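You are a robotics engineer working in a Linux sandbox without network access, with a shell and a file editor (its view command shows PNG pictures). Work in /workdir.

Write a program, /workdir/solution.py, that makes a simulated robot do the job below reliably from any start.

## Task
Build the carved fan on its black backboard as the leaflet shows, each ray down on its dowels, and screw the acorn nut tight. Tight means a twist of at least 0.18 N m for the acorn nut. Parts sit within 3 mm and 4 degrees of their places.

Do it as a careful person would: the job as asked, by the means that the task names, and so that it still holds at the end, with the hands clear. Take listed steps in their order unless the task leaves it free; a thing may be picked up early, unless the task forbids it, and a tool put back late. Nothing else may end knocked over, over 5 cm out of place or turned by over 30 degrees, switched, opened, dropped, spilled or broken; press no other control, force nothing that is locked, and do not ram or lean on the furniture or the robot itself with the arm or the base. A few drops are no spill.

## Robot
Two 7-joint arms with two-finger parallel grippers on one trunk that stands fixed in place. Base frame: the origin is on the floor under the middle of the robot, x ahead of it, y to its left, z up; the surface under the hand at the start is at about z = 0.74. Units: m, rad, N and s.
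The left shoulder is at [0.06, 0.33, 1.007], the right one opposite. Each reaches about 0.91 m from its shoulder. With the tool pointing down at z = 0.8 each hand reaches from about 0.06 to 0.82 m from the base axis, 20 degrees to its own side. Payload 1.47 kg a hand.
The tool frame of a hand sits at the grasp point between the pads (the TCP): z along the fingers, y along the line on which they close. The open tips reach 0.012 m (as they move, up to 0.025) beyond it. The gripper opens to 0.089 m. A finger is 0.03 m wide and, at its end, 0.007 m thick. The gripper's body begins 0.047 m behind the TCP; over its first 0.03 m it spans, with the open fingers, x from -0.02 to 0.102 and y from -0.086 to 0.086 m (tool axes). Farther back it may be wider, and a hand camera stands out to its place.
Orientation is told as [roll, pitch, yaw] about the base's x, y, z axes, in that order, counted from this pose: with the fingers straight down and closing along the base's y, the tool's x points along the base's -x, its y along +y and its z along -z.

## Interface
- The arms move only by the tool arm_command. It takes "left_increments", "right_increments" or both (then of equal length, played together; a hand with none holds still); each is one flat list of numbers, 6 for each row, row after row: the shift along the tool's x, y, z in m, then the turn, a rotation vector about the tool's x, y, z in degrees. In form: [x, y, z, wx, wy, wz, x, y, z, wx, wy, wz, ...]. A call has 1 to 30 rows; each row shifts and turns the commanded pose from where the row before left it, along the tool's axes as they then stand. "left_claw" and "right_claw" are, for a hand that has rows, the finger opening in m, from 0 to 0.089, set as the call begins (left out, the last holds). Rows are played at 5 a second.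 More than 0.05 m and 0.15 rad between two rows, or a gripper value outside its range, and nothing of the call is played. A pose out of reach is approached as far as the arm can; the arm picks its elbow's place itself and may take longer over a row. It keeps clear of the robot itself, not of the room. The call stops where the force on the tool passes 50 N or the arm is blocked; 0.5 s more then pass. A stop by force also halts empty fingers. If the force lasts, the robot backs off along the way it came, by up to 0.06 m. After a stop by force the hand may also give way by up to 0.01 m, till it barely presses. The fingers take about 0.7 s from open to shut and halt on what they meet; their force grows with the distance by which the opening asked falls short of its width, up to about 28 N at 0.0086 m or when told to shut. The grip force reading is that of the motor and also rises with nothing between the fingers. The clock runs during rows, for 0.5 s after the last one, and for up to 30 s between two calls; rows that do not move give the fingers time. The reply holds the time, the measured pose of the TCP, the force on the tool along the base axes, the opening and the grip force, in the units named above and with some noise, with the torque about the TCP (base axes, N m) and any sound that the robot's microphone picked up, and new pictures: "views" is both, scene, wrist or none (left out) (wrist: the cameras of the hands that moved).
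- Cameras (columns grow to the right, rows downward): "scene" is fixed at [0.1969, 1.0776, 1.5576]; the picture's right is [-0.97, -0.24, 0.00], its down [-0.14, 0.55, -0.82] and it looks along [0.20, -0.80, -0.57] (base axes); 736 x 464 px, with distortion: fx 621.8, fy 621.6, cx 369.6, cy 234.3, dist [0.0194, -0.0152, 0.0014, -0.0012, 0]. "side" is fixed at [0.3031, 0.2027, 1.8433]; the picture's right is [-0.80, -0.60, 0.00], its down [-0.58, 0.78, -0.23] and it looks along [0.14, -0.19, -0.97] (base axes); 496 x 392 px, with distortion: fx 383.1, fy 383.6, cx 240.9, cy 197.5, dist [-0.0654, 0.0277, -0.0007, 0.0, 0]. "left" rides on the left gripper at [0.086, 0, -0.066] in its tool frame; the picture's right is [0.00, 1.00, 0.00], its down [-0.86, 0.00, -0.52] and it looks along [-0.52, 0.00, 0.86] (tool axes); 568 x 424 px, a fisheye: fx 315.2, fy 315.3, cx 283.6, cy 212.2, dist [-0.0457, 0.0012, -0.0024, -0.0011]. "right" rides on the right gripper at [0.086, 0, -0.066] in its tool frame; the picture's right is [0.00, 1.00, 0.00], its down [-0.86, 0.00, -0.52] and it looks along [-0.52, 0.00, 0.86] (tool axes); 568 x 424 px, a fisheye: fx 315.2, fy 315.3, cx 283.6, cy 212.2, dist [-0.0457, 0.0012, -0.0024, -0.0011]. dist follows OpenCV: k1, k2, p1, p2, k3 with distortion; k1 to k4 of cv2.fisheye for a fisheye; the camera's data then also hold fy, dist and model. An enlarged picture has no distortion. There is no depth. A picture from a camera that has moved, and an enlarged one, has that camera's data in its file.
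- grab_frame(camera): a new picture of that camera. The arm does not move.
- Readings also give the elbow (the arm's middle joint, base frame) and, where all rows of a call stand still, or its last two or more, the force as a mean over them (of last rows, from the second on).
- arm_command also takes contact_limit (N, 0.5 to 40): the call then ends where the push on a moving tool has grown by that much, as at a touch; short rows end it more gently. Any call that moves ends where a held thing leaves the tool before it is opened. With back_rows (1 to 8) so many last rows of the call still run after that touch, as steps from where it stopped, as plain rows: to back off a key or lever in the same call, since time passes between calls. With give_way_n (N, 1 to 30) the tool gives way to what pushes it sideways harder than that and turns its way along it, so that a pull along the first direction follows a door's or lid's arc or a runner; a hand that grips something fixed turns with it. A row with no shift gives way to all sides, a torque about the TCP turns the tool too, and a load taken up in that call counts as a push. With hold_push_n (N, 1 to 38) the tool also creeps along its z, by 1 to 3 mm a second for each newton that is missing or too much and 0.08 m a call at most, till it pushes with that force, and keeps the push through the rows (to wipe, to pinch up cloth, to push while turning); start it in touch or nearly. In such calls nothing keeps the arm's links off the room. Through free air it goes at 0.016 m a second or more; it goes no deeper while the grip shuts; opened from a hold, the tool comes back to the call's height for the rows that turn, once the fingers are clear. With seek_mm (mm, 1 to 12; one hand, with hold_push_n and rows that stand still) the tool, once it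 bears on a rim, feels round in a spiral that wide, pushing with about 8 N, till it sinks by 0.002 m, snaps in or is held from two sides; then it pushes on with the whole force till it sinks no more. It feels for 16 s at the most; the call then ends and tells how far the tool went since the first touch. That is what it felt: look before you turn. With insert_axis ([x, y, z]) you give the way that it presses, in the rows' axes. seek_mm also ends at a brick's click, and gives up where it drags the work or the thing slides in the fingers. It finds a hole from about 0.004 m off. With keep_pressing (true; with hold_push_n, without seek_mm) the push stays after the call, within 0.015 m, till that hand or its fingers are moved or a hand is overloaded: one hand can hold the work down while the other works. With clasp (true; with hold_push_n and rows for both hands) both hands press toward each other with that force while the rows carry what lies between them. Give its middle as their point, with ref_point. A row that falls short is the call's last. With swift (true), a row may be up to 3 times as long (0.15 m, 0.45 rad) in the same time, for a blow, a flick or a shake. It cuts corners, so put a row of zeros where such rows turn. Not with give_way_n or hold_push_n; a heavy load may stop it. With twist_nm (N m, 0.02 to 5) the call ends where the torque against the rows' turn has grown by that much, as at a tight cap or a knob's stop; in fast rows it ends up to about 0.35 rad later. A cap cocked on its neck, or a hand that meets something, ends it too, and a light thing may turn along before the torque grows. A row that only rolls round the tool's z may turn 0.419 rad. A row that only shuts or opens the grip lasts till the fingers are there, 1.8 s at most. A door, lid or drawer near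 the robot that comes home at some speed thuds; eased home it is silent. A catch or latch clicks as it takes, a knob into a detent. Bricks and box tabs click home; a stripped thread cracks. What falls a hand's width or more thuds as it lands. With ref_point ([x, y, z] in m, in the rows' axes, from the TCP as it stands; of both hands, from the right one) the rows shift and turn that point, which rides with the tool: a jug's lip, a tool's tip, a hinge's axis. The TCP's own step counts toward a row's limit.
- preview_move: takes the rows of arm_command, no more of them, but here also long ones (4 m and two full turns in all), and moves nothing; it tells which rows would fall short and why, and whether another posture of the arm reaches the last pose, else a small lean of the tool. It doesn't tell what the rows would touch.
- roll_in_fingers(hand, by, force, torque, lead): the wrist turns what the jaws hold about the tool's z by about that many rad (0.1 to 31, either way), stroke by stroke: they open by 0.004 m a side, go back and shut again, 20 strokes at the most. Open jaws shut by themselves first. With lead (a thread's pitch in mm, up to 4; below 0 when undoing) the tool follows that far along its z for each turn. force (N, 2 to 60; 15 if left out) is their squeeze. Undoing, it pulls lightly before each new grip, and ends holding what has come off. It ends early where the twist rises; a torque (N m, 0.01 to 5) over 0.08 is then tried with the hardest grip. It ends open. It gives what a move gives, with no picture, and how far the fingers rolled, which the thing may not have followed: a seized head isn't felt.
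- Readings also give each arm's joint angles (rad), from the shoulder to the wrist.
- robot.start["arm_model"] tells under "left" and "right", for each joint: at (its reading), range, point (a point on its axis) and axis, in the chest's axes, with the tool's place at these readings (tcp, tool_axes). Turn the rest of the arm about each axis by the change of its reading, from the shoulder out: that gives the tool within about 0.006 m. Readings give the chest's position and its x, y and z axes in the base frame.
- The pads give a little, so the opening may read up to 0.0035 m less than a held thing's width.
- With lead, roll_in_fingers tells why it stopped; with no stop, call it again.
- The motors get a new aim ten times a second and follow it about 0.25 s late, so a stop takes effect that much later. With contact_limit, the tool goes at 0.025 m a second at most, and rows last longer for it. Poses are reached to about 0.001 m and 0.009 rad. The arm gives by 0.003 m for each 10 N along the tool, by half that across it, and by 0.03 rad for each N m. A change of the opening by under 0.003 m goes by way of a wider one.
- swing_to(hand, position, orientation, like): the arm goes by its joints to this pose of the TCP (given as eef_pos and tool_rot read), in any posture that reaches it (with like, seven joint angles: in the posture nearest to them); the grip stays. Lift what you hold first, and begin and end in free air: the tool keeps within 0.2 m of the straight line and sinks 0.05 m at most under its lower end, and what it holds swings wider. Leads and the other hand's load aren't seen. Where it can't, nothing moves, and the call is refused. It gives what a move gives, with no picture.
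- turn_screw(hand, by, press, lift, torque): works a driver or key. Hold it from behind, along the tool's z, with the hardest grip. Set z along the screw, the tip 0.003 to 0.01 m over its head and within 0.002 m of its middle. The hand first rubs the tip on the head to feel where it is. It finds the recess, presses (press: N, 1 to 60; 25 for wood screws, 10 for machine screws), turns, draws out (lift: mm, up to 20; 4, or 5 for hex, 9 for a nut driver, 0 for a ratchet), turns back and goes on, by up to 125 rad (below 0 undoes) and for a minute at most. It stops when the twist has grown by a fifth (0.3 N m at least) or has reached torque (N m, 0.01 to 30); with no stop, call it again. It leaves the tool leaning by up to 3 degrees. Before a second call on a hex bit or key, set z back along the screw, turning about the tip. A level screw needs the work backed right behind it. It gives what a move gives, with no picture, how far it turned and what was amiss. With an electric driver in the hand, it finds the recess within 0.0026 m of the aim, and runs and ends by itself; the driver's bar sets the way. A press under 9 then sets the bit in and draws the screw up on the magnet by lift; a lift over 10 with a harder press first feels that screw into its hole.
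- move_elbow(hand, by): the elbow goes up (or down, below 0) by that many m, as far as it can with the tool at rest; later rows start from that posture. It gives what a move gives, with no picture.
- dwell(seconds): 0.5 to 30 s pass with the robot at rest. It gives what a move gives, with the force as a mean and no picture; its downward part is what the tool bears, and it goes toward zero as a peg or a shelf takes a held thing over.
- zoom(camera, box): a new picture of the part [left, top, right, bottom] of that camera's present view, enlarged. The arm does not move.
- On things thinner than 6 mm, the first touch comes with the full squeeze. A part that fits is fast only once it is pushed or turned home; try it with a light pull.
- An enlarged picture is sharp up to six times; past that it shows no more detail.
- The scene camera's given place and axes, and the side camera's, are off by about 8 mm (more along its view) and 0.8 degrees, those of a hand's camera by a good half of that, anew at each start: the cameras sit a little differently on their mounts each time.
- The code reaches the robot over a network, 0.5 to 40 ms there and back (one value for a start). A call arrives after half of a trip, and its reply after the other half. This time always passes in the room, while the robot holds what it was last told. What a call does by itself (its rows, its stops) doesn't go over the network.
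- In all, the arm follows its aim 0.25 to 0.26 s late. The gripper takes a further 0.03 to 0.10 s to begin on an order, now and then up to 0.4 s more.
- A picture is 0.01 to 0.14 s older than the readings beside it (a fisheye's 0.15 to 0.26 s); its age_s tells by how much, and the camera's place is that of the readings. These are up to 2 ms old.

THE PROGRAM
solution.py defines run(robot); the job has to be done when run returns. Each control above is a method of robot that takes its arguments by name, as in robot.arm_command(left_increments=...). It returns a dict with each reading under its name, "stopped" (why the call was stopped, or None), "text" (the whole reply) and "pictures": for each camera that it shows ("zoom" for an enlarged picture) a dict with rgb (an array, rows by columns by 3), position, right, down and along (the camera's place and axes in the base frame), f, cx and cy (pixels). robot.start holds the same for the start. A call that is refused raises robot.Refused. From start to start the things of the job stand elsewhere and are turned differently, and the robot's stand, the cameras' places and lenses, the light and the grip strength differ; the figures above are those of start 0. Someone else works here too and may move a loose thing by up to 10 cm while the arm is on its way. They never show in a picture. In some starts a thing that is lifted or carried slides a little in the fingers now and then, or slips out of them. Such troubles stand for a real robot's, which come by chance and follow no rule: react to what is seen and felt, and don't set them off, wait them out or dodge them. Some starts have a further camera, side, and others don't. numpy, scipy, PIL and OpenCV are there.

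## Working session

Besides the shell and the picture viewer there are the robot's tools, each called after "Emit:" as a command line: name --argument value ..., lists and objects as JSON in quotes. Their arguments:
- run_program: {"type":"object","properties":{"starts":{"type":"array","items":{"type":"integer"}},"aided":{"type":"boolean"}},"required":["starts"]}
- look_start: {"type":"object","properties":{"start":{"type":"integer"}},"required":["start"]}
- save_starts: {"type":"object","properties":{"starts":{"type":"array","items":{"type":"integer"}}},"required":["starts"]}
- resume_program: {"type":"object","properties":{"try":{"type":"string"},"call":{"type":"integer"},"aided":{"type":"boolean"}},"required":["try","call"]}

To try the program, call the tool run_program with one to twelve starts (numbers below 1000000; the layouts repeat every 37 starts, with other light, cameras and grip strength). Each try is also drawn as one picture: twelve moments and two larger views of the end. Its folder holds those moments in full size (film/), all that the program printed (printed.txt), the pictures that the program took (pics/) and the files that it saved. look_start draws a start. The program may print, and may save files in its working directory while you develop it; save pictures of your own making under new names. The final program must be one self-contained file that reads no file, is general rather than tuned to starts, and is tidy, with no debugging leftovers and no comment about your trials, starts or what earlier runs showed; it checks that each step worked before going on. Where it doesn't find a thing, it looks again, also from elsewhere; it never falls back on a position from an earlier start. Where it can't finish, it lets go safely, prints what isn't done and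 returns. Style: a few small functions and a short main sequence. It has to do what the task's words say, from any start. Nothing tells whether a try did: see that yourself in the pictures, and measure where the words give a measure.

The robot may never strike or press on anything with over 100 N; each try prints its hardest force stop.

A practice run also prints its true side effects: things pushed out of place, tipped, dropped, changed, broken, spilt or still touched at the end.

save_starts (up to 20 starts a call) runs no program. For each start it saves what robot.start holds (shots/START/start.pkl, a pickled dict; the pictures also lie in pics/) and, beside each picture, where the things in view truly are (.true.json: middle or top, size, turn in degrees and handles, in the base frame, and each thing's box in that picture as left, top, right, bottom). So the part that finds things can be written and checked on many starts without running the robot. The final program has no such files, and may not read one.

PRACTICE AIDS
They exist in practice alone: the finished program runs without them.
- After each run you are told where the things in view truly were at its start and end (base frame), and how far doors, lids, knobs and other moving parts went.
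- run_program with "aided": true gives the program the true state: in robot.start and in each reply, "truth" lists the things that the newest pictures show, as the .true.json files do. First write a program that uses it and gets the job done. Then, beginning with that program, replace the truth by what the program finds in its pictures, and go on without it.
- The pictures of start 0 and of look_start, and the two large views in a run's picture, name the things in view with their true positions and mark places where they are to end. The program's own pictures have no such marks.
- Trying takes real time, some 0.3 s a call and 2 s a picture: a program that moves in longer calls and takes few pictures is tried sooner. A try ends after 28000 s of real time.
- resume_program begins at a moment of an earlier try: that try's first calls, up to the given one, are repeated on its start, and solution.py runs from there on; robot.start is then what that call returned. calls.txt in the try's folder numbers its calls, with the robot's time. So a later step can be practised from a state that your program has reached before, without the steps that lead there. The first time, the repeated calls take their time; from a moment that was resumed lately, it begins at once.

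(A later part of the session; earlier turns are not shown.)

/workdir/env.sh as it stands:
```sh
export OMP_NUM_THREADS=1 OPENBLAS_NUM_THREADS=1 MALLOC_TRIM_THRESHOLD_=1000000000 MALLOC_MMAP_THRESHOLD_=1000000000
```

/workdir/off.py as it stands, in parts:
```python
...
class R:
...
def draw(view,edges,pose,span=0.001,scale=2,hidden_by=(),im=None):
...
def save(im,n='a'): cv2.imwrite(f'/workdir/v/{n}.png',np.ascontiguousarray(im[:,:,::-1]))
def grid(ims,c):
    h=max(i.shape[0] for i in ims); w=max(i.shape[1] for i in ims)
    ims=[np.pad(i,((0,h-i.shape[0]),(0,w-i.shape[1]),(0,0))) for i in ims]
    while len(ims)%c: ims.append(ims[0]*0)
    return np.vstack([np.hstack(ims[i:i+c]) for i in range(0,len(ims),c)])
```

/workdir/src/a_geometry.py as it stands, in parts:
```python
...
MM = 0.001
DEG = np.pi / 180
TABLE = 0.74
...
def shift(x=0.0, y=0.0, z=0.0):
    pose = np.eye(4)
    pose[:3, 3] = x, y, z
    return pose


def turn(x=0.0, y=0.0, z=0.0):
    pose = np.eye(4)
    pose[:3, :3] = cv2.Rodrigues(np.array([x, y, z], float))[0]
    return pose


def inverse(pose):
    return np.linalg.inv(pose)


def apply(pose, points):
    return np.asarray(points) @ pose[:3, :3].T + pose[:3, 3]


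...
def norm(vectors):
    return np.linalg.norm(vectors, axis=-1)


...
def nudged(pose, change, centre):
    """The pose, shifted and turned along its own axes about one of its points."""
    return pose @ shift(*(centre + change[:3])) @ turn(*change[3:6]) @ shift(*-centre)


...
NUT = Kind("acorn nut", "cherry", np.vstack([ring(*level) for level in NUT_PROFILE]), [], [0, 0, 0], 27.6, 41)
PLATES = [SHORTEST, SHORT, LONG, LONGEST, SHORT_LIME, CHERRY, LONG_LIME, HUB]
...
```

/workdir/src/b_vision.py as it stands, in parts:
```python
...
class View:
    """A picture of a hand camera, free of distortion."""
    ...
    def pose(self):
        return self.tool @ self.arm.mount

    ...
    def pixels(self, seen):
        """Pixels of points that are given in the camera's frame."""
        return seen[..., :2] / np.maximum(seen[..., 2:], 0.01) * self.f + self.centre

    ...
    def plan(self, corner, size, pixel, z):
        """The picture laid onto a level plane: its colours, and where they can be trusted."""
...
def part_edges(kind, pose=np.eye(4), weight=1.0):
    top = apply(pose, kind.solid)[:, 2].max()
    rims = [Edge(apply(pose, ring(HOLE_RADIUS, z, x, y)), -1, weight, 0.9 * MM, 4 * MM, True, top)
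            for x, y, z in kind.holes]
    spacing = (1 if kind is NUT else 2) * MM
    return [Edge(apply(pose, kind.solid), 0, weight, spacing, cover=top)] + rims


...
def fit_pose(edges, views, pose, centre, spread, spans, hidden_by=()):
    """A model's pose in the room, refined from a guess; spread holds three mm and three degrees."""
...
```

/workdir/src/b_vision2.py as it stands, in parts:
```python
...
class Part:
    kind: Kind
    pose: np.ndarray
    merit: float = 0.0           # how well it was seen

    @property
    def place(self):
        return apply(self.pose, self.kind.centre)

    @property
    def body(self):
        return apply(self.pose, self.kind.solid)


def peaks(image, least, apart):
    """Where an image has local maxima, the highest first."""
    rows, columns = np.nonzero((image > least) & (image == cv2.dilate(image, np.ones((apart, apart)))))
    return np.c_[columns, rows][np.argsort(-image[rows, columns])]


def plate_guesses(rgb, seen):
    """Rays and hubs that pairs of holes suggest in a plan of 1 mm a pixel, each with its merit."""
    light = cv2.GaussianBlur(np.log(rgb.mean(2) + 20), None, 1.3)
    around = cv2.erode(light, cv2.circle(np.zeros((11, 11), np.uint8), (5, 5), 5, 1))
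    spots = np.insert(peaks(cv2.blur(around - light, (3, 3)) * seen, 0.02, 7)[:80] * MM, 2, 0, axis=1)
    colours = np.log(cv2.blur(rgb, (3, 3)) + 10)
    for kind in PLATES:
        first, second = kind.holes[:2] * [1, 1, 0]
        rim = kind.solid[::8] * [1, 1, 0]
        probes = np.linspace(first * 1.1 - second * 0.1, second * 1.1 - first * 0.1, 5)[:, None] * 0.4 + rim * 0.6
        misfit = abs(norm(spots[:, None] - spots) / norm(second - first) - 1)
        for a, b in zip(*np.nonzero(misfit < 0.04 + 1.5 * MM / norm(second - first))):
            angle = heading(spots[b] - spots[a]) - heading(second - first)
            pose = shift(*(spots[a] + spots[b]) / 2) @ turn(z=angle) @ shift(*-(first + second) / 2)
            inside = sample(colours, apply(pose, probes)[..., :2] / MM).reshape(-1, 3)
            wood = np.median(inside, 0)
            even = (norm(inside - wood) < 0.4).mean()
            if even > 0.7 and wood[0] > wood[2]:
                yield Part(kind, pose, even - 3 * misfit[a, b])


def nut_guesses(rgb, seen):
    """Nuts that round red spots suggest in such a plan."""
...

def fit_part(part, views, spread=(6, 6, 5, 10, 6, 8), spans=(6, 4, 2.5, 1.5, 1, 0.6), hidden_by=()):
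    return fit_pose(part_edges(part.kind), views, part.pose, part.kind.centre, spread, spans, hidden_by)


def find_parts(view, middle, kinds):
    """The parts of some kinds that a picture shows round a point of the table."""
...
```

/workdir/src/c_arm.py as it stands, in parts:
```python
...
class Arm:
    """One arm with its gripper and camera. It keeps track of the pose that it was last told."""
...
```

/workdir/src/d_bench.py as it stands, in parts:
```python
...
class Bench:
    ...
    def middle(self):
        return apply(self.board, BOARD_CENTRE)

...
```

```bash
cd /workdir; . env.sh
cat >> off.py <<'E'
def truth(s):
    T={}
    for c in ['scene','left','right','side']:
        try: d=json.load(open(f'/workdir/shots/{s%37}/pics/000_{c}.true.json'))
        except: continue
        for t in d['things']: T[(t['name'],tuple(t['centre']))]=t
    return list(T.values())
def unslim(r):
    if r.get('pictures'):
        r=dict(r,pictures={c:dict(p,rgb=cv2.imdecode(p['rgb'],1)) if 'rgb' in p else p for c,p in r['pictures'].items()})
    return r
def load(run):
    """calls, arms, and a function giving the View of call i"""
    C=pickle.load(open(f'/workdir/runs/{run}/calls.pkl','rb'))
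    r=R(); r.start=unslim(C[0][2]); arms={h:Arm(r,h) for h in('left','right')}
    try:
        m,board=pickle.load(open(f'/workdir/runs/{run}/cal.pkl','rb'))[:2]; arms['left'].mount,arms['right'].mount=m
    except Exception: board=None
    def view(i):
        n,k,rep=C[i]; a=arms[k['camera']]
        a.reading=next(C[j][2] for j in range(i,-1,-1) if 'left_width' in C[j][2])
        return View(list(unslim(rep)['pictures'].values())[0],a)
    return C,arms,view,board
E
cat > t_det.py <<'E'
from off import *
for s in map(int,sys.argv[1:]):
    C,arms,view,board=load(f'007_start{s}'); T=[t for t in truth(s) if 'board' not in t['name']]
    hits=[[] for t in T]; false=[]; t0=time.time(); ims=[]
    for i,c in enumerate(C):
        if c[0]=='grab_frame':
            v=view(i); d=v.pose[:3,:3]@[0,-np.sin(12*DEG),np.cos(12*DEG)]; mid=v.pose[:3,3]+.3*d
            F=find_parts(v,mid,PLATES+[NUT])
            im=np.clip(v.rgb,0,255).astype(np.uint8)
            for p in F:
                j=min(range(len(T)),key=lambda j:norm(p.place-T[j]['centre'])+(p.kind.name not in T[j]['name']))
                e=norm(p.place-T[j]['centre'])*1000
                if e<12: hits[j].append('%.0f/%.2f'%(e,p.merit))
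                else: false.append((i,p.kind.name,np.round(p.place*1000),round(p.merit,2)))
                cv2.polylines(im,[cv2.convexHull(v.pixels(apply(inverse(v.pose),p.body)).astype(np.int32))],True,(0,255,0) if e<12 else (255,0,0))
            ims.append(cv2.resize(im,None,fx=.6,fy=.6))
    print('start',s,'%.0f s'%(time.time()-t0),'board',(apply(board,[.0915,0,0])-[t for t in truth(s) if 'board' in t['name']][0]['centre']+[0,0,.016])*1000)
    print('   ',' | '.join(t['name'][:9]+' '+','.join(h) for t,h in zip(T,hits)))
    print('   MISSING',[t['name'] for t,h in zip(T,hits) if not h],'FALSE',false)
save(grid(ims,3))
E
python t_det.py 2 3 7 9 10 11 24 30 34 36
```

```text
start 2 32 s board [-0.13 -1.    0.02]
    shortest   | short wal 4/1.88,4/1.89 | long waln 2/1.93,2/1.72,6/1.80 | longest w 6/1.81,2/1.76,3/1.82,3/1.83 | long waln 5/1.84,2/1.87,7/1.84 | short wal 6/1.77,2/1.94,3/1.72 | shortest  1/1.60,3/1.77,8/1.37 | short lim 7/2.00,3/1.76 | middle ch 3/1.99,4/1.94,4/1.92 | long lime 4/1.99,3/1.98,3/1.81,4/1.95 | long lime 4/1.89,3/1.69,4/1.97 | middle ch 4/2.00,5/1.94 | short lim 4/1.86,5/2.00 | half-roun 3/1.90,2/1.91 | acorn nut 4/2.00,4/1.97,6/2.00
   MISSING ['shortest walnut ray'] FALSE [(11, 'acorn nut', array([ 479., -237.,  763.]), np.float64(1.52)), (11, 'acorn nut', array([579., 222., 761.]), np.float64(1.52)), (13, 'acorn nut', array([593., 289., 762.]), np.float64(1.59)), (13, 'acorn nut', array([578., 229., 767.]), np.float64(1.76)), (15, 'long walnut ray', array([537., 408., 750.]), np.float64(1.43)), (15, 'acorn nut', array([591., 354., 764.]), np.float64(1.54)), (15, 'acorn nut', array([591., 295., 765.]), np.float64(1.53)), (17, 'long walnut ray', array([783., 348., 752.]), np.float64(1.54)), (17, 'acorn nut', array([595., 291., 763.]), np.float64(1.57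)), (19, 'acorn nut', array([741., 349., 763.]), np.float64(1.51)), (19, 'acorn nut', array([592., 289., 762.]), np.float64(1.68)), (30, 'acorn nut', array([ 565., -165.,  761.]), np.float64(1.62)), (30, 'acorn nut', array([ 564., -223.,  764.]), np.float64(1.61)), (32, 'acorn nut', array([ 564., -169.,  765.]), np.float64(1.56)), (34, 'acorn nut', array([ 563., -234.,  763.]), np.float64(1.56))]
start 3 17 s board [1.73 0.71 1.72]
    shortest  2/1.62,1/2.00 | short wal 4/1.85,2/1.83 | long waln 1/1.88,1/1.76,5/1.82 | longest w 2/1.78,1/1.86,1/1.93 | long waln 2/1.92,1/1.94,2/2.00 | short wal 1/1.74,1/1.98,0/1.83 | shortest  0/1.93 | short lim 3/1.60,4/1.78,3/1.45 | middle ch 2/2.00,3/1.93,8/1.51 | long lime 3/1.81,5/1.69 | long lime 3/1.94,3/1.58 | middle ch 2/1.93,5/1.58 | short lim 3/1.70,8/1.34,8/1.45 | half-roun 4/1.84,4/1.62 | acorn nut 10/1.93,4/2.00,5/2.00
   MISSING [] FALSE [(11, 'long walnut ray', array([534.,  36., 760.]), np.float64(1.12)), (11, 'acorn nut', array([570., -86., 763.]), np.float64(1.61)), (11, 'acorn nut', array([551.,   9., 766.]), np.float64(1.51)), (11, 'acorn nut', array([774., 324., 761.]), np.float64(1.52)), (11, 'acorn nut', array([629., 323., 762.]), np.float64(1.55)), (13, 'short walnut ray', array([607., 384., 753.]), np.float64(1.08)), (13, 'acorn nut', array([627., 327., 768.]), np.float64(1.82)), (13, 'acorn nut', array([643., 388., 761.]), np.float64(1.69)), (13, 'acorn nut', array([604., 327., 763.]), np.float64(1.51)), (15, 'acorn nut', array([638., 455., 767.]), np.float64(1.65)), (17, 'acorn nut', array([644., 450., 762.]), np.float64(1.82)), (17, 'acorn nut', array([656., 507., 759.]), np.float64(1.55)), (17, 'acorn nut', array([773., 392., 764.]), np.float64(1.53)), (19, 'acorn nut', array([628., 327., 764.]), np.float64(1.67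)), (19, 'acorn nut', array([643., 449., 762.]), np.float64(1.59)), (19, 'acorn nut', array([640., 389., 765.]), np.float64(1.74)), (31, 'acorn nut', array([571., -84., 764.]), np.float64(1.61)), (33, 'acorn nut', array([572., -84., 764.]), np.float64(1.58)), (33, 'acorn nut', array([555.,   1., 764.]), np.float64(1.51))]
start 7 30 s board [-0.15  0.99  0.3 ]
    shortest  5/1.64,1/1.98 | short wal 1/1.80,1/1.99 | long waln 4/1.67 | longest w 2/1.84,0/1.84 | long waln 1/1.99,1/1.88 | short wal 0/1.73,1/2.00,3/1.63 | shortest  2/1.82,3/1.69,1/1.97 | short lim 3/1.37,2/1.81 | middle ch 1/1.99,3/1.49,1/1.99 | long lime 2/1.96,3/1.84 | long lime 3/1.97,2/1.69,2/1.94 | middle ch 3/2.00,2/1.47,2/1.91 | short lim 2/1.83 | half-roun 2/1.97 | acorn nut 4/2.00,4/2.00,4/2.00
   MISSING [] FALSE [(11, 'acorn nut', array([456., -32., 760.]), np.float64(1.59)), (13, 'acorn nut', array([453., -21., 761.]), np.float64(1.63)), (13, 'acorn nut', array([673., 210., 763.]), np.float64(1.54)), (15, 'acorn nut', array([673., 214., 764.]), np.float64(1.54)), (15, 'acorn nut', array([608., 312., 762.]), np.float64(1.62)), (17, 'long walnut ray', array([793., 215., 750.]), np.float64(1.63)), (17, 'acorn nut', array([677., 212., 763.]), np.float64(1.65)), (17, 'acorn nut', array([607., 309., 762.]), np.float64(1.69)), (19, 'short walnut ray', array([676., 127., 752.]), np.float64(1.15)), (19, 'long walnut ray', array([792., 213., 752.]), np.float64(1.36)), (19, 'acorn nut', array([593., 249., 762.]), np.float64(1.59)), (19, 'acorn nut', array([578., 127., 761.]), np.float64(1.68)), (19, 'acorn nut', array([676., 207., 764.]), np.float64(1.68)), (19, 'acorn nut', array([672., 239., 761.]), np.float64(1.52)), (30, 'acorn nut', array([456., -32., 761.]), np.float64(1.51)), (34, 'acorn nut', array([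 561., -332.,  762.]), np.float64(1.64))]
start 9 29 s board [ 0.25  0.14 -0.12]
    shortest  8/1.71,2/1.99 | short wal 4/1.85,2/1.95,12/1.55 | long waln 0/1.95,2/1.66 | longest w 2/1.81 | long waln 5/1.75,3/1.84 | short wal 3/1.96,2/1.95,1/1.94 | shortest  3/1.70,4/1.70 | short lim 7/1.35,3/1.52,2/1.97 | middle ch 2/1.77,3/2.00,4/1.85,4/1.92 | long lime 2/1.93,3/1.95,3/1.80 | long lime 2/1.98,1/1.84,2/1.82,3/1.89 | middle ch 3/1.99,1/1.81,2/1.89 | short lim 1/1.81,2/1.95,2/1.56 | half-roun 4/1.94,2/1.99 | acorn nut 4/1.99,2/1.99
   MISSING [] FALSE [(11, 'long walnut ray', array([549.,  66., 755.]), np.float64(1.78)), (13, 'long walnut ray', array([553.,  65., 753.]), np.float64(1.5)), (15, 'acorn nut', array([641., 302., 762.]), np.float64(1.66)), (17, 'acorn nut', array([639., 299., 765.]), np.float64(1.63)), (19, 'acorn nut', array([762., 238., 766.]), np.float64(1.68)), (19, 'acorn nut', array([641., 249., 763.]), np.float64(1.59)), (19, 'acorn nut', array([642., 294., 761.]), np.float64(1.58)), (30, 'long walnut ray', array([551.,  66., 753.]), np.float64(1.59)), (30, 'acorn nut', array([ 603., -272.,  764.]), np.float64(1.6)), (30, 'acorn nut', array([546., 103., 765.]), np.float64(1.68)), (32, 'acorn nut', array([ 605., -336.,  764.]), np.float64(1.61)), (32, 'acorn nut', array([ 604., -278.,  759.]), np.float64(1.54)), (34, 'acorn nut', array([ 606., -340.,  762.]), np.float64(1.63)), (38, 'acorn nut', array([ 605., -278.,  762.]), np.float64(1.51))]
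start 10 30 s board [ 0.27 -1.76  3.22]
    shortest  1/2.00,3/1.83,7/1.99,3/1.71 | short wal 3/1.56 | long waln 12/1.78 | longest w 4/1.78,2/1.98 | long waln 6/1.59,2/1.95,9/1.88 | short wal 5/1.71,6/1.78,8/1.38 | shortest   | short lim 6/1.94,2/2.00,2/1.84 | middle ch 3/1.32,7/1.24 | long lime 3/2.00,2/1.74,3/1.92 | long lime 2/2.00,2/1.72,4/1.95 | middle ch 5/1.97,1/1.97,4/1.80,3/1.93 | short lim 8/1.74,4/1.96 | half-roun 5/1.89,5/1.72 | acorn nut 5/2.00,8/2.00
   MISSING ['shortest walnut ray'] FALSE [(12, 'long walnut ray', array([476., 243., 752.]), np.float64(1.26)), (12, 'acorn nut', array([493., 217., 762.]), np.float64(1.63)), (12, 'acorn nut', array([468., 262., 761.]), np.float64(1.61)), (14, 'short walnut ray', array([394., 379., 750.]), np.float64(1.51)), (14, 'long walnut ray', array([247., 587., 744.]), np.float64(1.65)), (14, 'acorn nut', array([258., 597., 760.]), np.float64(1.51)), (14, 'acorn nut', array([242., 666., 764.]), np.float64(1.78)), (14, 'acorn nut', array([209., 714., 760.]), np.float64(1.52)), (14, 'acorn nut', array([285., 625., 762.]), np.float64(1.71)), (14, 'acorn nut', array([317., 572., 765.]), np.float64(1.76)), (16, 'acorn nut', array([282., 628., 763.]), np.float64(1.53)), (18, 'acorn nut', array([330., 759., 761.]), np.float64(1.51)), (18, 'acorn nut', array([139., 647., 765.]), np.float64(1.53)), (18, 'acorn nut', array([210., 720., 761.]), np.float64(1.65)), (20, 'shortest walnut ray', array([220., 646., 751.]), np.float64(1.39)), (20, 'longest walnut ray', array([272., 524., 748.]), np.float64(1.09)), (20, 'acorn nut', array([243., 667., 762.]), np.float64(1.74)), (20, 'acorn nut', array([318., 571., 762.]), np.float64(1.66)), (20, 'acorn nut', array([213., 635., 763.]), np.float64(1.51)), (31, 'short walnut ray', array([399.,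 376., 755.]), np.float64(1.54)), (31, 'acorn nut', array([637., 234., 760.]), np.float64(1.63)), (31, 'acorn nut', array([497., 214., 761.]), np.float64(1.65)), (33, 'short walnut ray', array([726., 134., 756.]), np.float64(1.14)), (33, 'acorn nut', array([632., 237., 765.]), np.float64(1.53)), (33, 'acorn nut', array([497., 219., 763.]), np.float64(1.56)), (37, 'long lime ray', array([800., 369., 755.]), np.float64(1.11)), (39, 'long walnut ray', array([540., 245., 754.]), np.float64(1.2)), (39, 'acorn nut', array([706., 266., 762.]), np.float64(1.51))]
start 11 38 s board [-0.51  0.02  0.24]
    shortest  6/1.69,2/2.00 | short wal 6/1.82,4/1.82 | long waln 1/1.98,3/1.70,4/1.80 | longest w 6/1.79,2/1.77,3/1.79 | long waln 3/1.85,3/1.84,5/1.70 | short wal 2/1.93,3/1.94,1/1.58 | shortest  5/1.62,5/1.73,4/1.95 | short lim 4/1.86,3/1.77 | middle ch 4/1.87,4/1.72,4/1.77 | long lime 4/1.17 | long lime 2/1.79,5/1.51,2/1.64 | middle ch 2/1.94,1/1.96,2/1.53 | short lim 3/1.57,7/1.82 | half-roun 3/1.88,1/1.82 | acorn nut 2/1.99,4/2.00
   MISSING [] FALSE [(11, 'acorn nut', array([409., -29., 763.]), np.float64(1.54)), (13, 'long walnut ray', array([430., 158., 751.]), np.float64(1.53)), (13, 'acorn nut', array([596., 399., 766.]), np.float64(1.64)), (13, 'acorn nut', array([509., 349., 763.]), np.float64(1.7)), (15, 'acorn nut', array([543., 298., 765.]), np.float64(1.52)), (17, 'acorn nut', array([603., 405., 763.]), np.float64(1.6)), (19, 'long walnut ray', array([737., 341., 746.]), np.float64(1.49)), (19, 'acorn nut', array([510., 349., 761.]), np.float64(1.63)), (19, 'acorn nut', array([540., 289., 763.]), np.float64(1.64)), (30, 'acorn nut', array([ 509., -169.,  762.]), np.float64(1.59)), (30, 'acorn nut', array([407., -25., 763.]), np.float64(1.56)), (32, 'acorn nut', array([530.,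  21., 761.]), np.float64(1.56))]
start 24 42 s board [ 0.67  0.07 -0.47]
    shortest  4/1.74,3/2.00 | short wal 3/1.97,3/2.00 | long waln 2/2.00,2/2.00,2/1.82 | longest w 5/1.99,2/1.91,2/1.97,4/2.00 | long waln 4/2.00,3/1.97,4/1.99 | short wal 1/1.97,3/1.90 | shortest  3/1.87 | short lim 8/1.52,4/1.94,6/1.63 | middle ch 4/2.00,5/1.91 | long lime 9/1.60,4/1.83 | long lime 4/1.94 | middle ch 4/2.00 | short lim 5/1.68,11/1.76,9/1.75 | half-roun 9/1.60,5/1.95,1/1.99 | acorn nut 4/2.00,4/2.00,6/2.00
   MISSING [] FALSE [(13, 'shortest walnut ray', array([423., 281., 751.]), np.float64(1.1)), (13, 'acorn nut', array([490., 399., 765.]), np.float64(1.55)), (13, 'acorn nut', array([477., 279., 767.]), np.float64(1.72)), (15, 'longest walnut ray', array([444., 399., 754.]), np.float64(1.34)), (15, 'acorn nut', array([593., 425., 766.]), np.float64(1.67)), (17, 'long walnut ray', array([636., 409., 753.]), np.float64(1.6)), (17, 'acorn nut', array([597., 426., 763.]), np.float64(1.53)), (17, 'acorn nut', array([419., 403., 763.]), np.float64(1.57)), (19, 'short walnut ray', array([443., 278., 755.]), np.float64(1.17)), (19, 'long walnut ray', array([636., 411., 755.]), np.float64(1.54)), (19, 'acorn nut', array([494., 401., 763.]), np.float64(1.67)), (19, 'acorn nut', array([481., 279., 763.]), np.float64(1.7)), (19, 'acorn nut', array([601., 340., 764.]), np.float64(1.57)), (19, 'acorn nut', array([596., 424., 764.]), np.float64(1.71)), (30, 'acorn nut', array([ 460., -113.,  764.]), np.float64(1.57)), (30, 'acorn nut', array([ 459., -173.,  763.]), np.float64(1.95)), (32, 'acorn nut', array([ 463., -182.,  760.]), np.float64(1.51))]
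start 30 25 s board [ 0.2   1.61 -0.8 ]
    shortest  5/1.57,2/1.99 | short wal 6/1.89 | long waln 2/1.99,4/1.84,6/1.92 | longest w 5/1.88,2/1.85,3/1.83 | long waln 4/1.81,3/1.85,7/1.67 | short wal 6/1.58,1/1.99,4/1.82 | shortest  2/1.97 | short lim 3/1.80,6/2.00 | middle ch 2/1.82 | long lime 3/1.99,3/1.82 | long lime 4/1.98,4/1.84 | middle ch 5/2.00 | short lim 4/1.95,8/1.75,9/1.86 | half-roun 2/1.91,3/1.95 | acorn nut 8/1.75
   MISSING [] FALSE [(11, 'acorn nut', array([674., 272., 762.]), np.float64(1.55)), (11, 'acorn nut', array([531., 273., 762.]), np.float64(1.59)), (13, 'long walnut ray', array([488., 278., 757.]), np.float64(1.28)), (13, 'acorn nut', array([541., 337., 767.]), np.float64(1.68)), (13, 'acorn nut', array([528., 278., 766.]), np.float64(1.73)), (15, 'acorn nut', array([539., 345., 763.]), np.float64(1.52)), (17, 'acorn nut', array([468., 466., 760.]), np.float64(1.54)), (17, 'acorn nut', array([559., 462., 760.]), np.float64(1.7)), (19, 'short walnut ray', array([493., 280., 756.]), np.float64(1.14)), (19, 'middle cherry ray', array([508., 405., 753.]), np.float64(1.07)), (19, 'acorn nut', array([529., 280., 762.]), np.float64(1.69)), (19, 'acorn nut', array([541., 341., 762.]), np.float64(1.73)), (19, 'acorn nut', array([668., 333., 762.]), np.float64(1.51)), (30, 'acorn nut', array([ 514., -171.,  765.]), np.float64(1.62)), (32, 'acorn nut', array([ 479., -382.,  765.]), np.float64(1.55)), (32, 'acorn nut', array([524.,  67., 761.]), np.float64(1.59)), (32, 'acorn nut', array([ 455., -432.,  761.]), np.float64(1.52)), (34, 'acorn nut', array([ 718., -181.,  765.]), np.float64(1.64)), (36, 'acorn nut', array([ 491., -401.,  764.]), np.float64(1.51)), (36, 'acorn nut', array([ 733., -177.,  763.]), np.float64(1.55)), (38, 'acorn nut', array([ 516.,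 -178.,  763.]), np.float64(1.54))]
start 34 23 s board [-0.34  0.16  0.98]
    shortest  7/1.61,2/2.00 | short wal 4/1.62,3/1.74,4/1.99 | long waln 3/2.00,4/1.68,3/1.79 | longest w 5/1.76,3/1.78,5/1.70,6/1.65 | long waln 3/2.00,4/1.81,4/1.77,4/1.70 | short wal 3/1.86 | shortest  3/1.54,4/1.80,6/1.58 | short lim 2/1.68 | middle ch 3/1.79,3/1.75 | long lime 4/1.76,6/1.63,4/1.53 | long lime 3/1.92,11/1.51 | middle ch 1/2.00,3/1.95,3/1.53 | short lim 3/1.60,3/1.71 | half-roun 5/1.39,3/1.87 | acorn nut 11/1.51,7/1.94
   MISSING [] FALSE [(13, 'long walnut ray', array([500., 301., 755.]), np.float64(1.09)), (13, 'acorn nut', array([444.,   2., 765.]), np.float64(1.57)), (13, 'acorn nut', array([641., 298., 760.]), np.float64(1.54)), (13, 'acorn nut', array([553., 344., 765.]), np.float64(1.67)), (15, 'acorn nut', array([552., 351., 765.]), np.float64(1.62)), (17, 'acorn nut', array([554., 350., 762.]), np.float64(1.57)), (17, 'acorn nut', array([676., 246., 764.]), np.float64(1.54)), (19, 'long walnut ray', array([749., 133., 746.]), np.float64(1.61)), (19, 'acorn nut', array([546., 299., 762.]), np.float64(1.59)), (19, 'acorn nut', array([541., 239., 764.]), np.float64(1.74)), (19, 'acorn nut', array([653., 239., 762.]), np.float64(1.52)), (30, 'acorn nut', array([ 520., -232.,  763.]), np.float64(1.55)), (30, 'acorn nut', array([459., 237., 763.]), np.float64(1.66)), (32, 'acorn nut', array([431., -66., 762.]), np.float64(1.51)), (34, 'acorn nut', array([ 698., -296.,  763.]), np.float64(1.53))]
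start 36 43 s board [-1.01  0.5  -0.46]
    shortest  8/1.64,2/2.00 | short wal 2/1.56,2/1.86 | long waln 2/1.76,5/1.61 | longest w 4/1.69,2/1.84,2/1.78 | long waln 2/1.93,2/1.84,5/1.81 | short wal 3/1.84,2/1.63 | shortest  2/1.80 | short lim 3/1.97,4/1.77 | middle ch 3/1.76,3/1.90,3/1.64 | long lime  | long lime 3/1.98,2/1.76,2/1.76,2/1.85 | middle ch 2/2.00,1/2.00 | short lim 4/2.00 | half-roun 1/1.63 | acorn nut 6/2.00,2/1.93,6/2.00
   MISSING ['long lime ray'] FALSE [(11, 'acorn nut', array([674., 175., 762.]), np.float64(1.56)), (11, 'acorn nut', array([489., 234., 761.]), np.float64(1.55)), (13, 'long walnut ray', array([429., 140., 753.]), np.float64(1.55)), (13, 'longest walnut ray', array([532., 247., 752.]), np.float64(1.46)), (13, 'acorn nut', array([645., 299., 761.]), np.float64(1.57)), (13, 'acorn nut', array([416.,  25., 762.]), np.float64(1.64)), (13, 'acorn nut', array([444., 182., 765.]), np.float64(1.68)), (13, 'acorn nut', array([539., 248., 760.]), np.float64(1.55)), (15, 'short walnut ray', array([481., 361., 755.]), np.float64(1.5)), (15, 'longest walnut ray', array([531., 247., 755.]), np.float64(1.56)), (15, 'acorn nut', array([558., 363., 762.]), np.float64(1.62)), (17, 'longest walnut ray', array([725., 343., 754.]), np.float64(1.42)), (17, 'acorn nut', array([675., 342., 764.]), np.float64(1.65)), (19, 'short walnut ray', array([776., 222., 746.]), np.float64(1.44)), (19, 'longest walnut ray', array([725., 346., 750.]), np.float64(1.36)), (19, 'acorn nut', array([677., 343., 763.]), np.float64(1.57)), (19, 'acorn nut', array([487., 240., 766.]), np.float64(1.73)), (19, 'acorn nut', array([690., 300., 763.]), np.float64(1.64)), (30, 'acorn nut', array([ 486., -225.,  763.]), np.float64(1.67)), (30, 'acorn nut', array([443., 177., 764.]), np.float64(1.64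)), (32, 'acorn nut', array([ 484., -231.,  761.]), np.float64(1.57)), (32, 'acorn nut', array([431., -38., 760.]), np.float64(1.63)), (32, 'acorn nut', array([ 584., -182.,  762.]), np.float64(1.54)), (34, 'short walnut ray', array([ 490., -437.,  754.]), np.float64(1.19)), (34, 'short lime ray', array([ 573., -266.,  748.]), np.float64(1.4)), (34, 'short lime ray', array([ 482., -437.,  747.]), np.float64(1.3)), (36, 'shortest walnut ray', array([ 570., -439.,  756.]), np.float64(1.05))]
```

View /workdir/v/a.png

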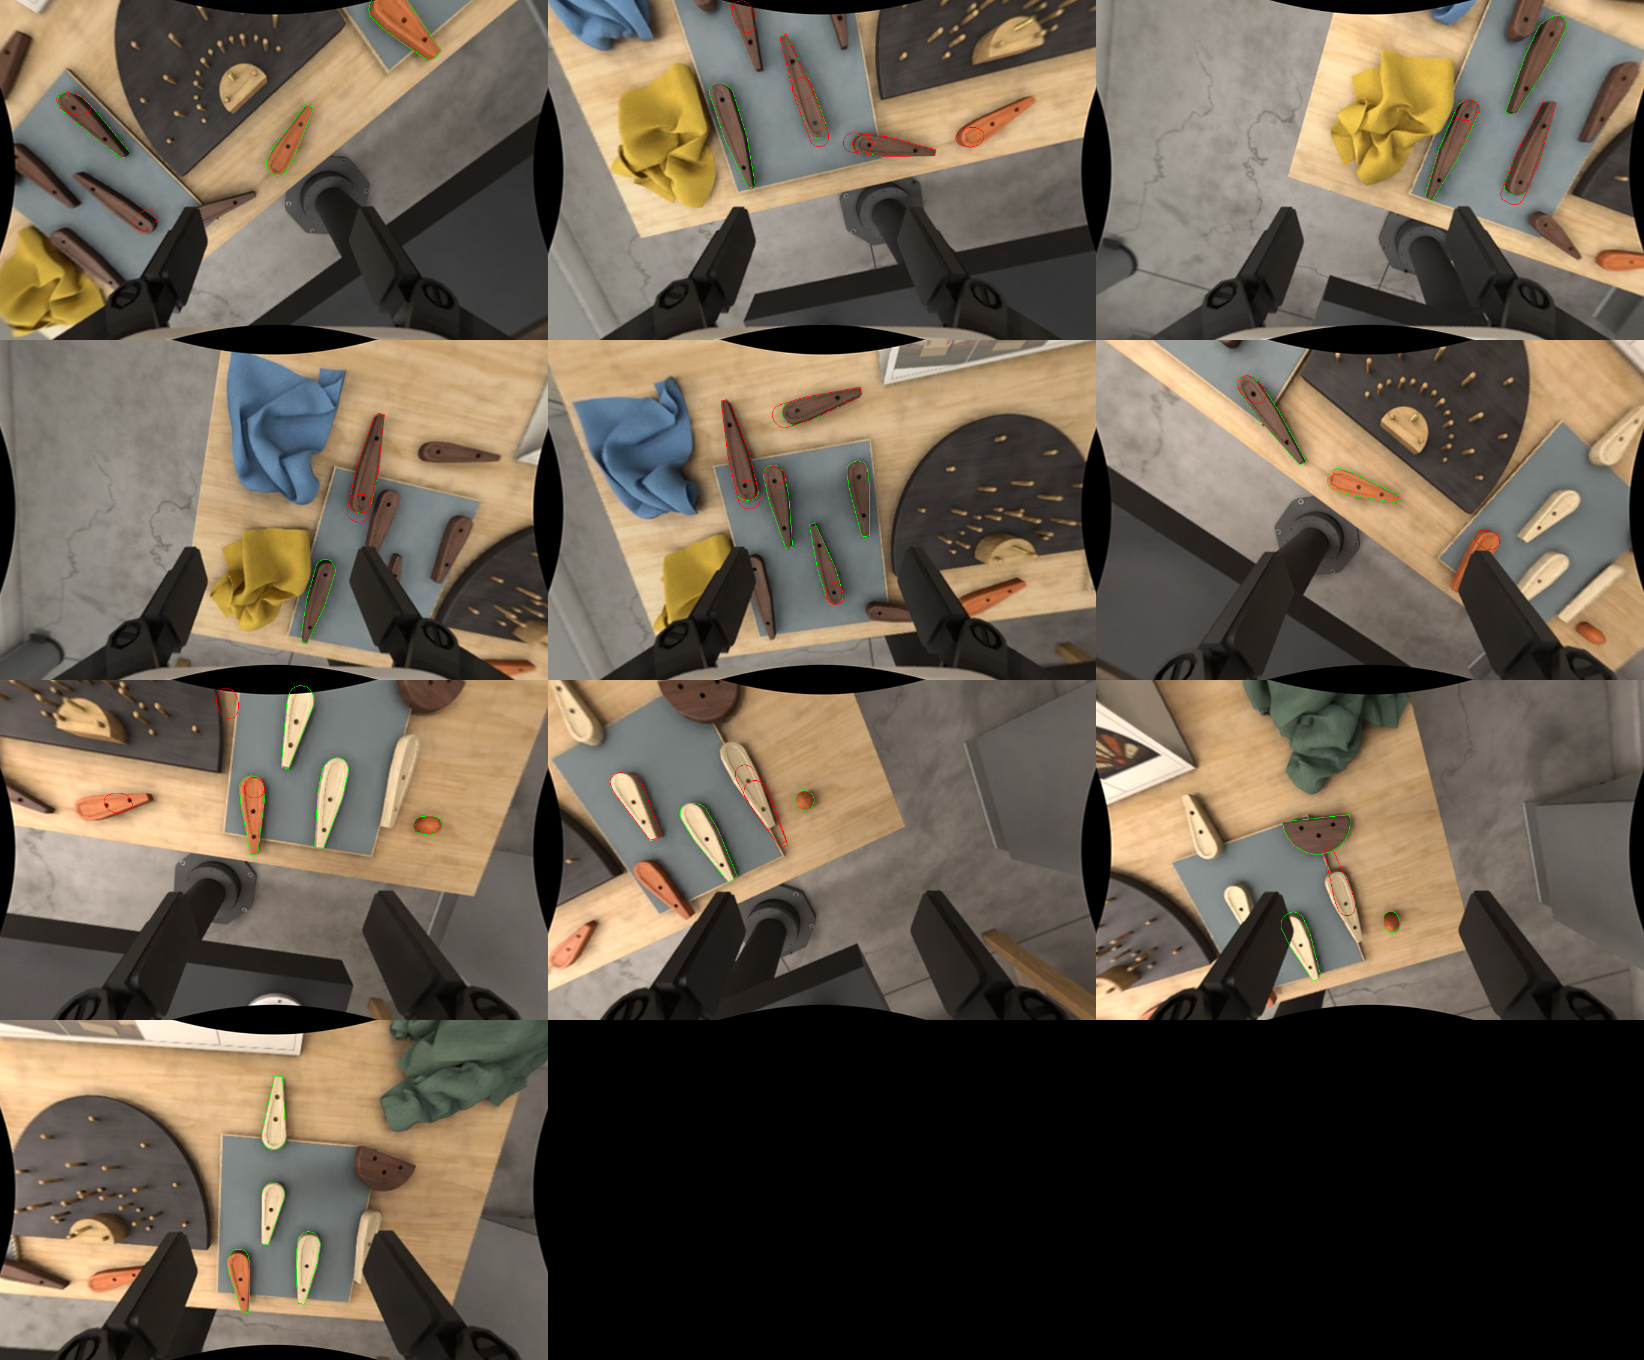

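```bash
cd /workdir; . env.sh
python - <<'E'
s=open('src/b_vision2.py').read()
i=s.index('def fit_part')
s=s[:i]+'''def fit_part(part, views, spread=(6, 6, 5, 10, 6, 8), spans=(6, 4, 2.5, 1.5, 1, 0.6)):
    return fit_pose(part_edges(part.kind), views, part.pose, part.kind.centre, spread, spans)


def postures(part):
    """The ways in which a part may rest: flat, tipped by an edge under it or, for the nut, on its side."""
    if part.kind is NUT:
        lying = [turn(z=angle * DEG) @ turn(y=85 * DEG) for angle in range(0, 360, 45)]
        return [Part(NUT, shift(*part.place) @ way @ shift(*-NUT.centre)) for way in [np.eye(4)] + lying]
    tips = [np.r_[0, 0, 0, roll * DEG, 0, 0] for roll in (0, 22, -22)]
    return [Part(part.kind, nudged(part.pose, tip, part.kind.holes[0])) for tip in tips]


def best_posture(part, views, enough=2.0, **options):
    """The fit of that posture which the pictures bear out best."""
    fits = []
    for posture in postures(part):
        fits.append(fit_part(posture, views, **options))
        if not 0.7 < fits[-1].merit < enough and len(fits) == 1:
            break
    return max(fits, key=lambda fit: fit.merit)


def overlap(first, second):
    plans = [cv2.convexHull((part.body[:, :2] / MM).astype(np.float32)) for part in (first, second)]
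    return cv2.intersectConvexConvex(*plans)[0] > 0.3 * min(map(cv2.contourArea, plans))


def distinct(parts):
    """The parts, without those that lie where a likelier one does."""
    kept = []
    for part in sorted(parts, key=lambda part: 0.5 * (part.kind is NUT) - part.merit):
        if not any(overlap(part, other) for other in kept):
            kept.append(part)
    return kept


def find_parts(view, middle, kinds):
    """The parts of some kinds that a picture shows round a point of the table."""
    corner = middle[:2] - 0.25
    rgb, seen = view.plan(corner, (500, 500), MM, TABLE + 0.02)
    found = []
    for guess in sorted(plate_guesses(rgb, seen), key=lambda part: -part.merit) + list(nut_guesses(rgb, seen)):
        guess.pose = shift(*corner, TABLE + 0.006) @ guess.pose
        if guess.kind in kinds and not any(other.merit > 1.85 and overlap(guess, other) for other in found):
            fit = best_posture(guess, [view], 1.85, spans=(6, 4, 2.5, 1.5, 1))
            if fit.good and fit.merit > (1.85 if guess.kind is NUT else 1.4):
                found.append(Part(guess.kind, fit.pose, fit.merit))
    return distinct(found)


'''
open('src/b_vision2.py','w').write(s)
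s=open('src/b_vision.py').read()
s=s.replace('''    @property
    def good(self):''','''    @property
    def merit(self):
        return self.outline + self.holes

    @property
    def good(self):''')
open('src/b_vision.py','w').write(s)
E
cat > t_det.py <<'E'
from off import *
for s in map(int,sys.argv[1:]):
    C,arms,view,board=load(f'007_start{s}'); T=[t for t in truth(s) if 'board' not in t['name']]
    t0=time.time(); P=[]
    for i,c in enumerate(C):
        if c[0]=='grab_frame':
            v=view(i); d=v.pose[:3,:3]@[0,-np.sin(12*DEG),np.cos(12*DEG)]; mid=v.pose[:3,3]+.3*d
            P+=find_parts(v,mid,PLATES+[NUT])
    n=len(P); P=distinct(P); hits={}; false=[]
    for p in P:
        j=min(range(len(T)),key=lambda j:norm(p.place-T[j]['centre'])+(p.kind.name not in T[j]['name']))
        e=norm(p.place-T[j]['centre'])*1000
        if e<12: hits[j]=(e,p.merit,np.arccos(p.pose[2,2])/DEG-T[j]['tilt'])
        else: false.append((p.kind.name,np.round(p.place*1000),float(round(p.merit,2))))
    H=np.array(list(hits.values()))
    print(s,'%.0f s'%(time.time()-t0),n,'maxerr %.0f minmerit %.2f tilt err %.0f'%(H[:,0].max(),H[:,1].min(),abs(H[:,2]).max()),'MISSING',[(t['name'],t['centre'],t['tilt']) for j,t in enumerate(T) if j not in hits],'FALSE',false)
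E
python t_det.py 2 3 7 9 10 & python t_det.py 11 24 30 34 36; wait
cat > t_x.py <<'E'
from off import *
ims=[]
for s,p,idx in((2,(.766,.232),(17,19)),(10,(.35,.687),(14,18,20))):
    C,arms,view,board=load(f'007_start{s}')
    for i in idx:
        v=view(i); rgb,seen=v.plan(np.array(p)-.1,(200,200),MM,.76)
        light = cv2.GaussianBlur(np.log(rgb.mean(2) + 20), None, 1.3)
        around = cv2.erode(light, cv2.circle(np.zeros((11, 11), np.uint8), (5, 5), 5, 1))
        r=cv2.blur(around - light, (3, 3)) * seen
        im=np.clip(rgb,0,255).astype(np.uint8); im[~seen]//=2
        for q in peaks(r,.02,7): cv2.circle(im,tuple(map(int,q)),6,(255,0,255))
        ims.append(cv2.resize(im,None,fx=1.5,fy=1.5))
save(grid(ims,5))
E
python t_x.py
```

```text
2 58 s 39 maxerr 7 minmerit 1.83 tilt err 11 MISSING [('shortest walnut ray', [0.766, 0.232, 0.757], 10)] FALSE []
3 30 s 37 maxerr 4 minmerit 1.70 tilt err 6 MISSING [] FALSE []
7 59 s 32 maxerr 4 minmerit 1.81 tilt err 11 MISSING [] FALSE []
9 48 s 38 maxerr 4 minmerit 1.72 tilt err 8 MISSING [] FALSE []
10 56 s 37 maxerr 5 minmerit 1.56 tilt err 12 MISSING [('shortest walnut ray', [0.35, 0.687, 0.756], 0)] FALSE []
11 62 s 37 maxerr 7 minmerit 1.77 tilt err 6 MISSING [] FALSE []
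24 65 s 37 maxerr 5 minmerit 1.78 tilt err 8 MISSING [] FALSE []
30 49 s 32 maxerr 6 minmerit 1.85 tilt err 6 MISSING [] FALSE []
34 43 s 35 maxerr 7 minmerit 1.68 tilt err 11 MISSING [] FALSE []
36 64 s 34 maxerr 7 minmerit 1.63 tilt err 7 MISSING [] FALSE []
```

View /workdir/v/a.png

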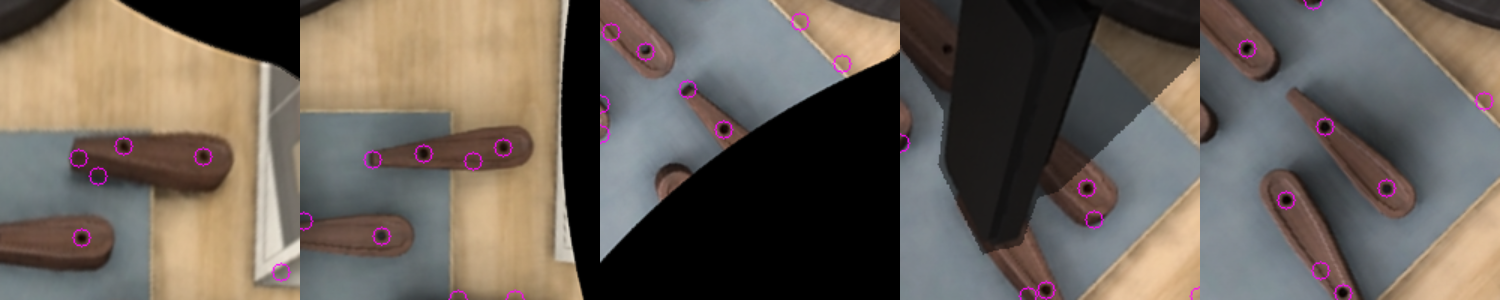

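```bash
cd /workdir; . env.sh
sed -i 's/misfit < 0.04 + 1.5 \* MM/misfit < 0.03 + 3.5 * MM/' src/b_vision2.py
cat > t_x.py <<'E'
from off import *
import cProfile,pstats
for s,p,idx in((2,(.766,.232),(19,)),(10,(.35,.687),(20,))):
    C,arms,view,board=load(f'007_start{s}')
    for i in idx:
        v=view(i); d=v.pose[:3,:3]@[0,-np.sin(12*DEG),np.cos(12*DEG)]; mid=v.pose[:3,3]+.3*d
        corner=mid[:2]-.25; rgb,seen=v.plan(corner,(500,500),MM,.76)
        G=list(plate_guesses(rgb,seen)); print(len(G))
        for g in G:
            g.pose=shift(*corner,.746)@g.pose
            if norm(g.place[:2]-p)<.015:
                f=fit_part(g,[v],spans=(6,4,2.5,1.5,1)); print(g.kind.name,round(g.merit,2),f.outline,f.holes,f.change*1000)
pr=cProfile.Profile(); pr.enable(); find_parts(v,mid,PLATES+[NUT]); pr.disable(); pstats.Stats(pr).sort_stats('cumtime').print_stats(14)
E
python t_x.py | cut -c1-150 | grep -v '^$'
```

```text
80
shortest walnut ray 0.75 1.0 1.0 [ -0.19  -0.04  -0.53  14.49 148.57 -26.98]
long walnut ray 0.86 0.49222797927461137 0.5142857142857142 [  2.03   1.94   0.45 -27.53  88.87 -48.73]
short lime ray 0.52 0.43795620437956206 0.16666666666666666 [ 3.54  3.59  1.61 63.82 25.49 22.7 ]
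111
shortest walnut ray 0.76 0.41353383458646614 0.8709677419354839 [ -0.4   -0.19   1.3  -28.29  14.94 -15.92]
         1589708 function calls (1589707 primitive calls) in 11.522 seconds
   Ordered by: cumulative time
   List reduced from 206 to 14 due to restriction <14>
   ncalls  tottime  percall  cumtime  percall filename:lineno(function)
        1    0.008    0.008   11.524   11.524 <string>:532(find_parts)
      110    0.004    0.000   11.282    0.103 <string>:508(best_posture)
      234    0.003    0.000   11.224    0.048 <string>:495(fit_part)
      234    0.005    0.000   11.159    0.048 <string>:409(fit_pose)
      234    0.325    0.001   11.127    0.048 <string>:380(fit_edges)
     1170    0.043    0.000    7.435    0.006 <string>:369(match_edges)
     1170    2.348    0.002    5.399    0.005 <string>:328(visible_points)
    13104    0.275    0.000    2.904    0.000 <string>:391(misses)
    14274    0.062    0.000    2.200    0.000 <string>:411(to_camera)
     1170    0.741    0.001    1.956    0.002 <string>:348(nearest_edges)
    14826    0.416    0.000    1.573    0.000 <string>:61(nudged)
     2814    0.345    0.000    1.365    0.000 <string>:309(outline_points)
     1172    1.063    0.001    1.063    0.001 {dilate}
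    15094    0.110    0.000    0.873    0.000 <string>:31(turn)
```

```bash
cd /workdir; . env.sh
cat > t_x.py <<'E'
from off import *
C,arms,view,board=load(f'007_start10'); v=view(20); p=(.35,.687)
d=v.pose[:3,:3]@[0,-np.sin(12*DEG),np.cos(12*DEG)]; mid=v.pose[:3,3]+.3*d
corner=mid[:2]-.25; rgb,seen=v.plan(corner,(500,500),MM,.76); ims=[]
for g in plate_guesses(rgb,seen):
    g.pose=shift(*corner,.746)@g.pose
    if norm(g.place[:2]-p)<.025:
        c=v.pixels(apply(inverse(v.pose),g.place)).astype(int)*4
        for sp in ((6,),(6,4,2.5,1.5,1),(3,2,1.5,1)):
            f=fit_part(g,[v],spans=sp); print(g.kind.name,f.outline,f.holes,g.place)
            ims.append(draw(v,part_edges(g.kind),f.pose,sp[-1]*MM,4)[c[1]-280:c[1]+280,c[0]-150:c[0]+150])
save(grid(ims,6))
E
python t_x.py
```

```text
shortest walnut ray 0.2556390977443609 1 [0.36 0.7  0.75]
shortest walnut ray 0.41353383458646614 0.8709677419354839 [0.36 0.7  0.75]
shortest walnut ray 0.39849624060150374 1.0 [0.36 0.7  0.75]
```

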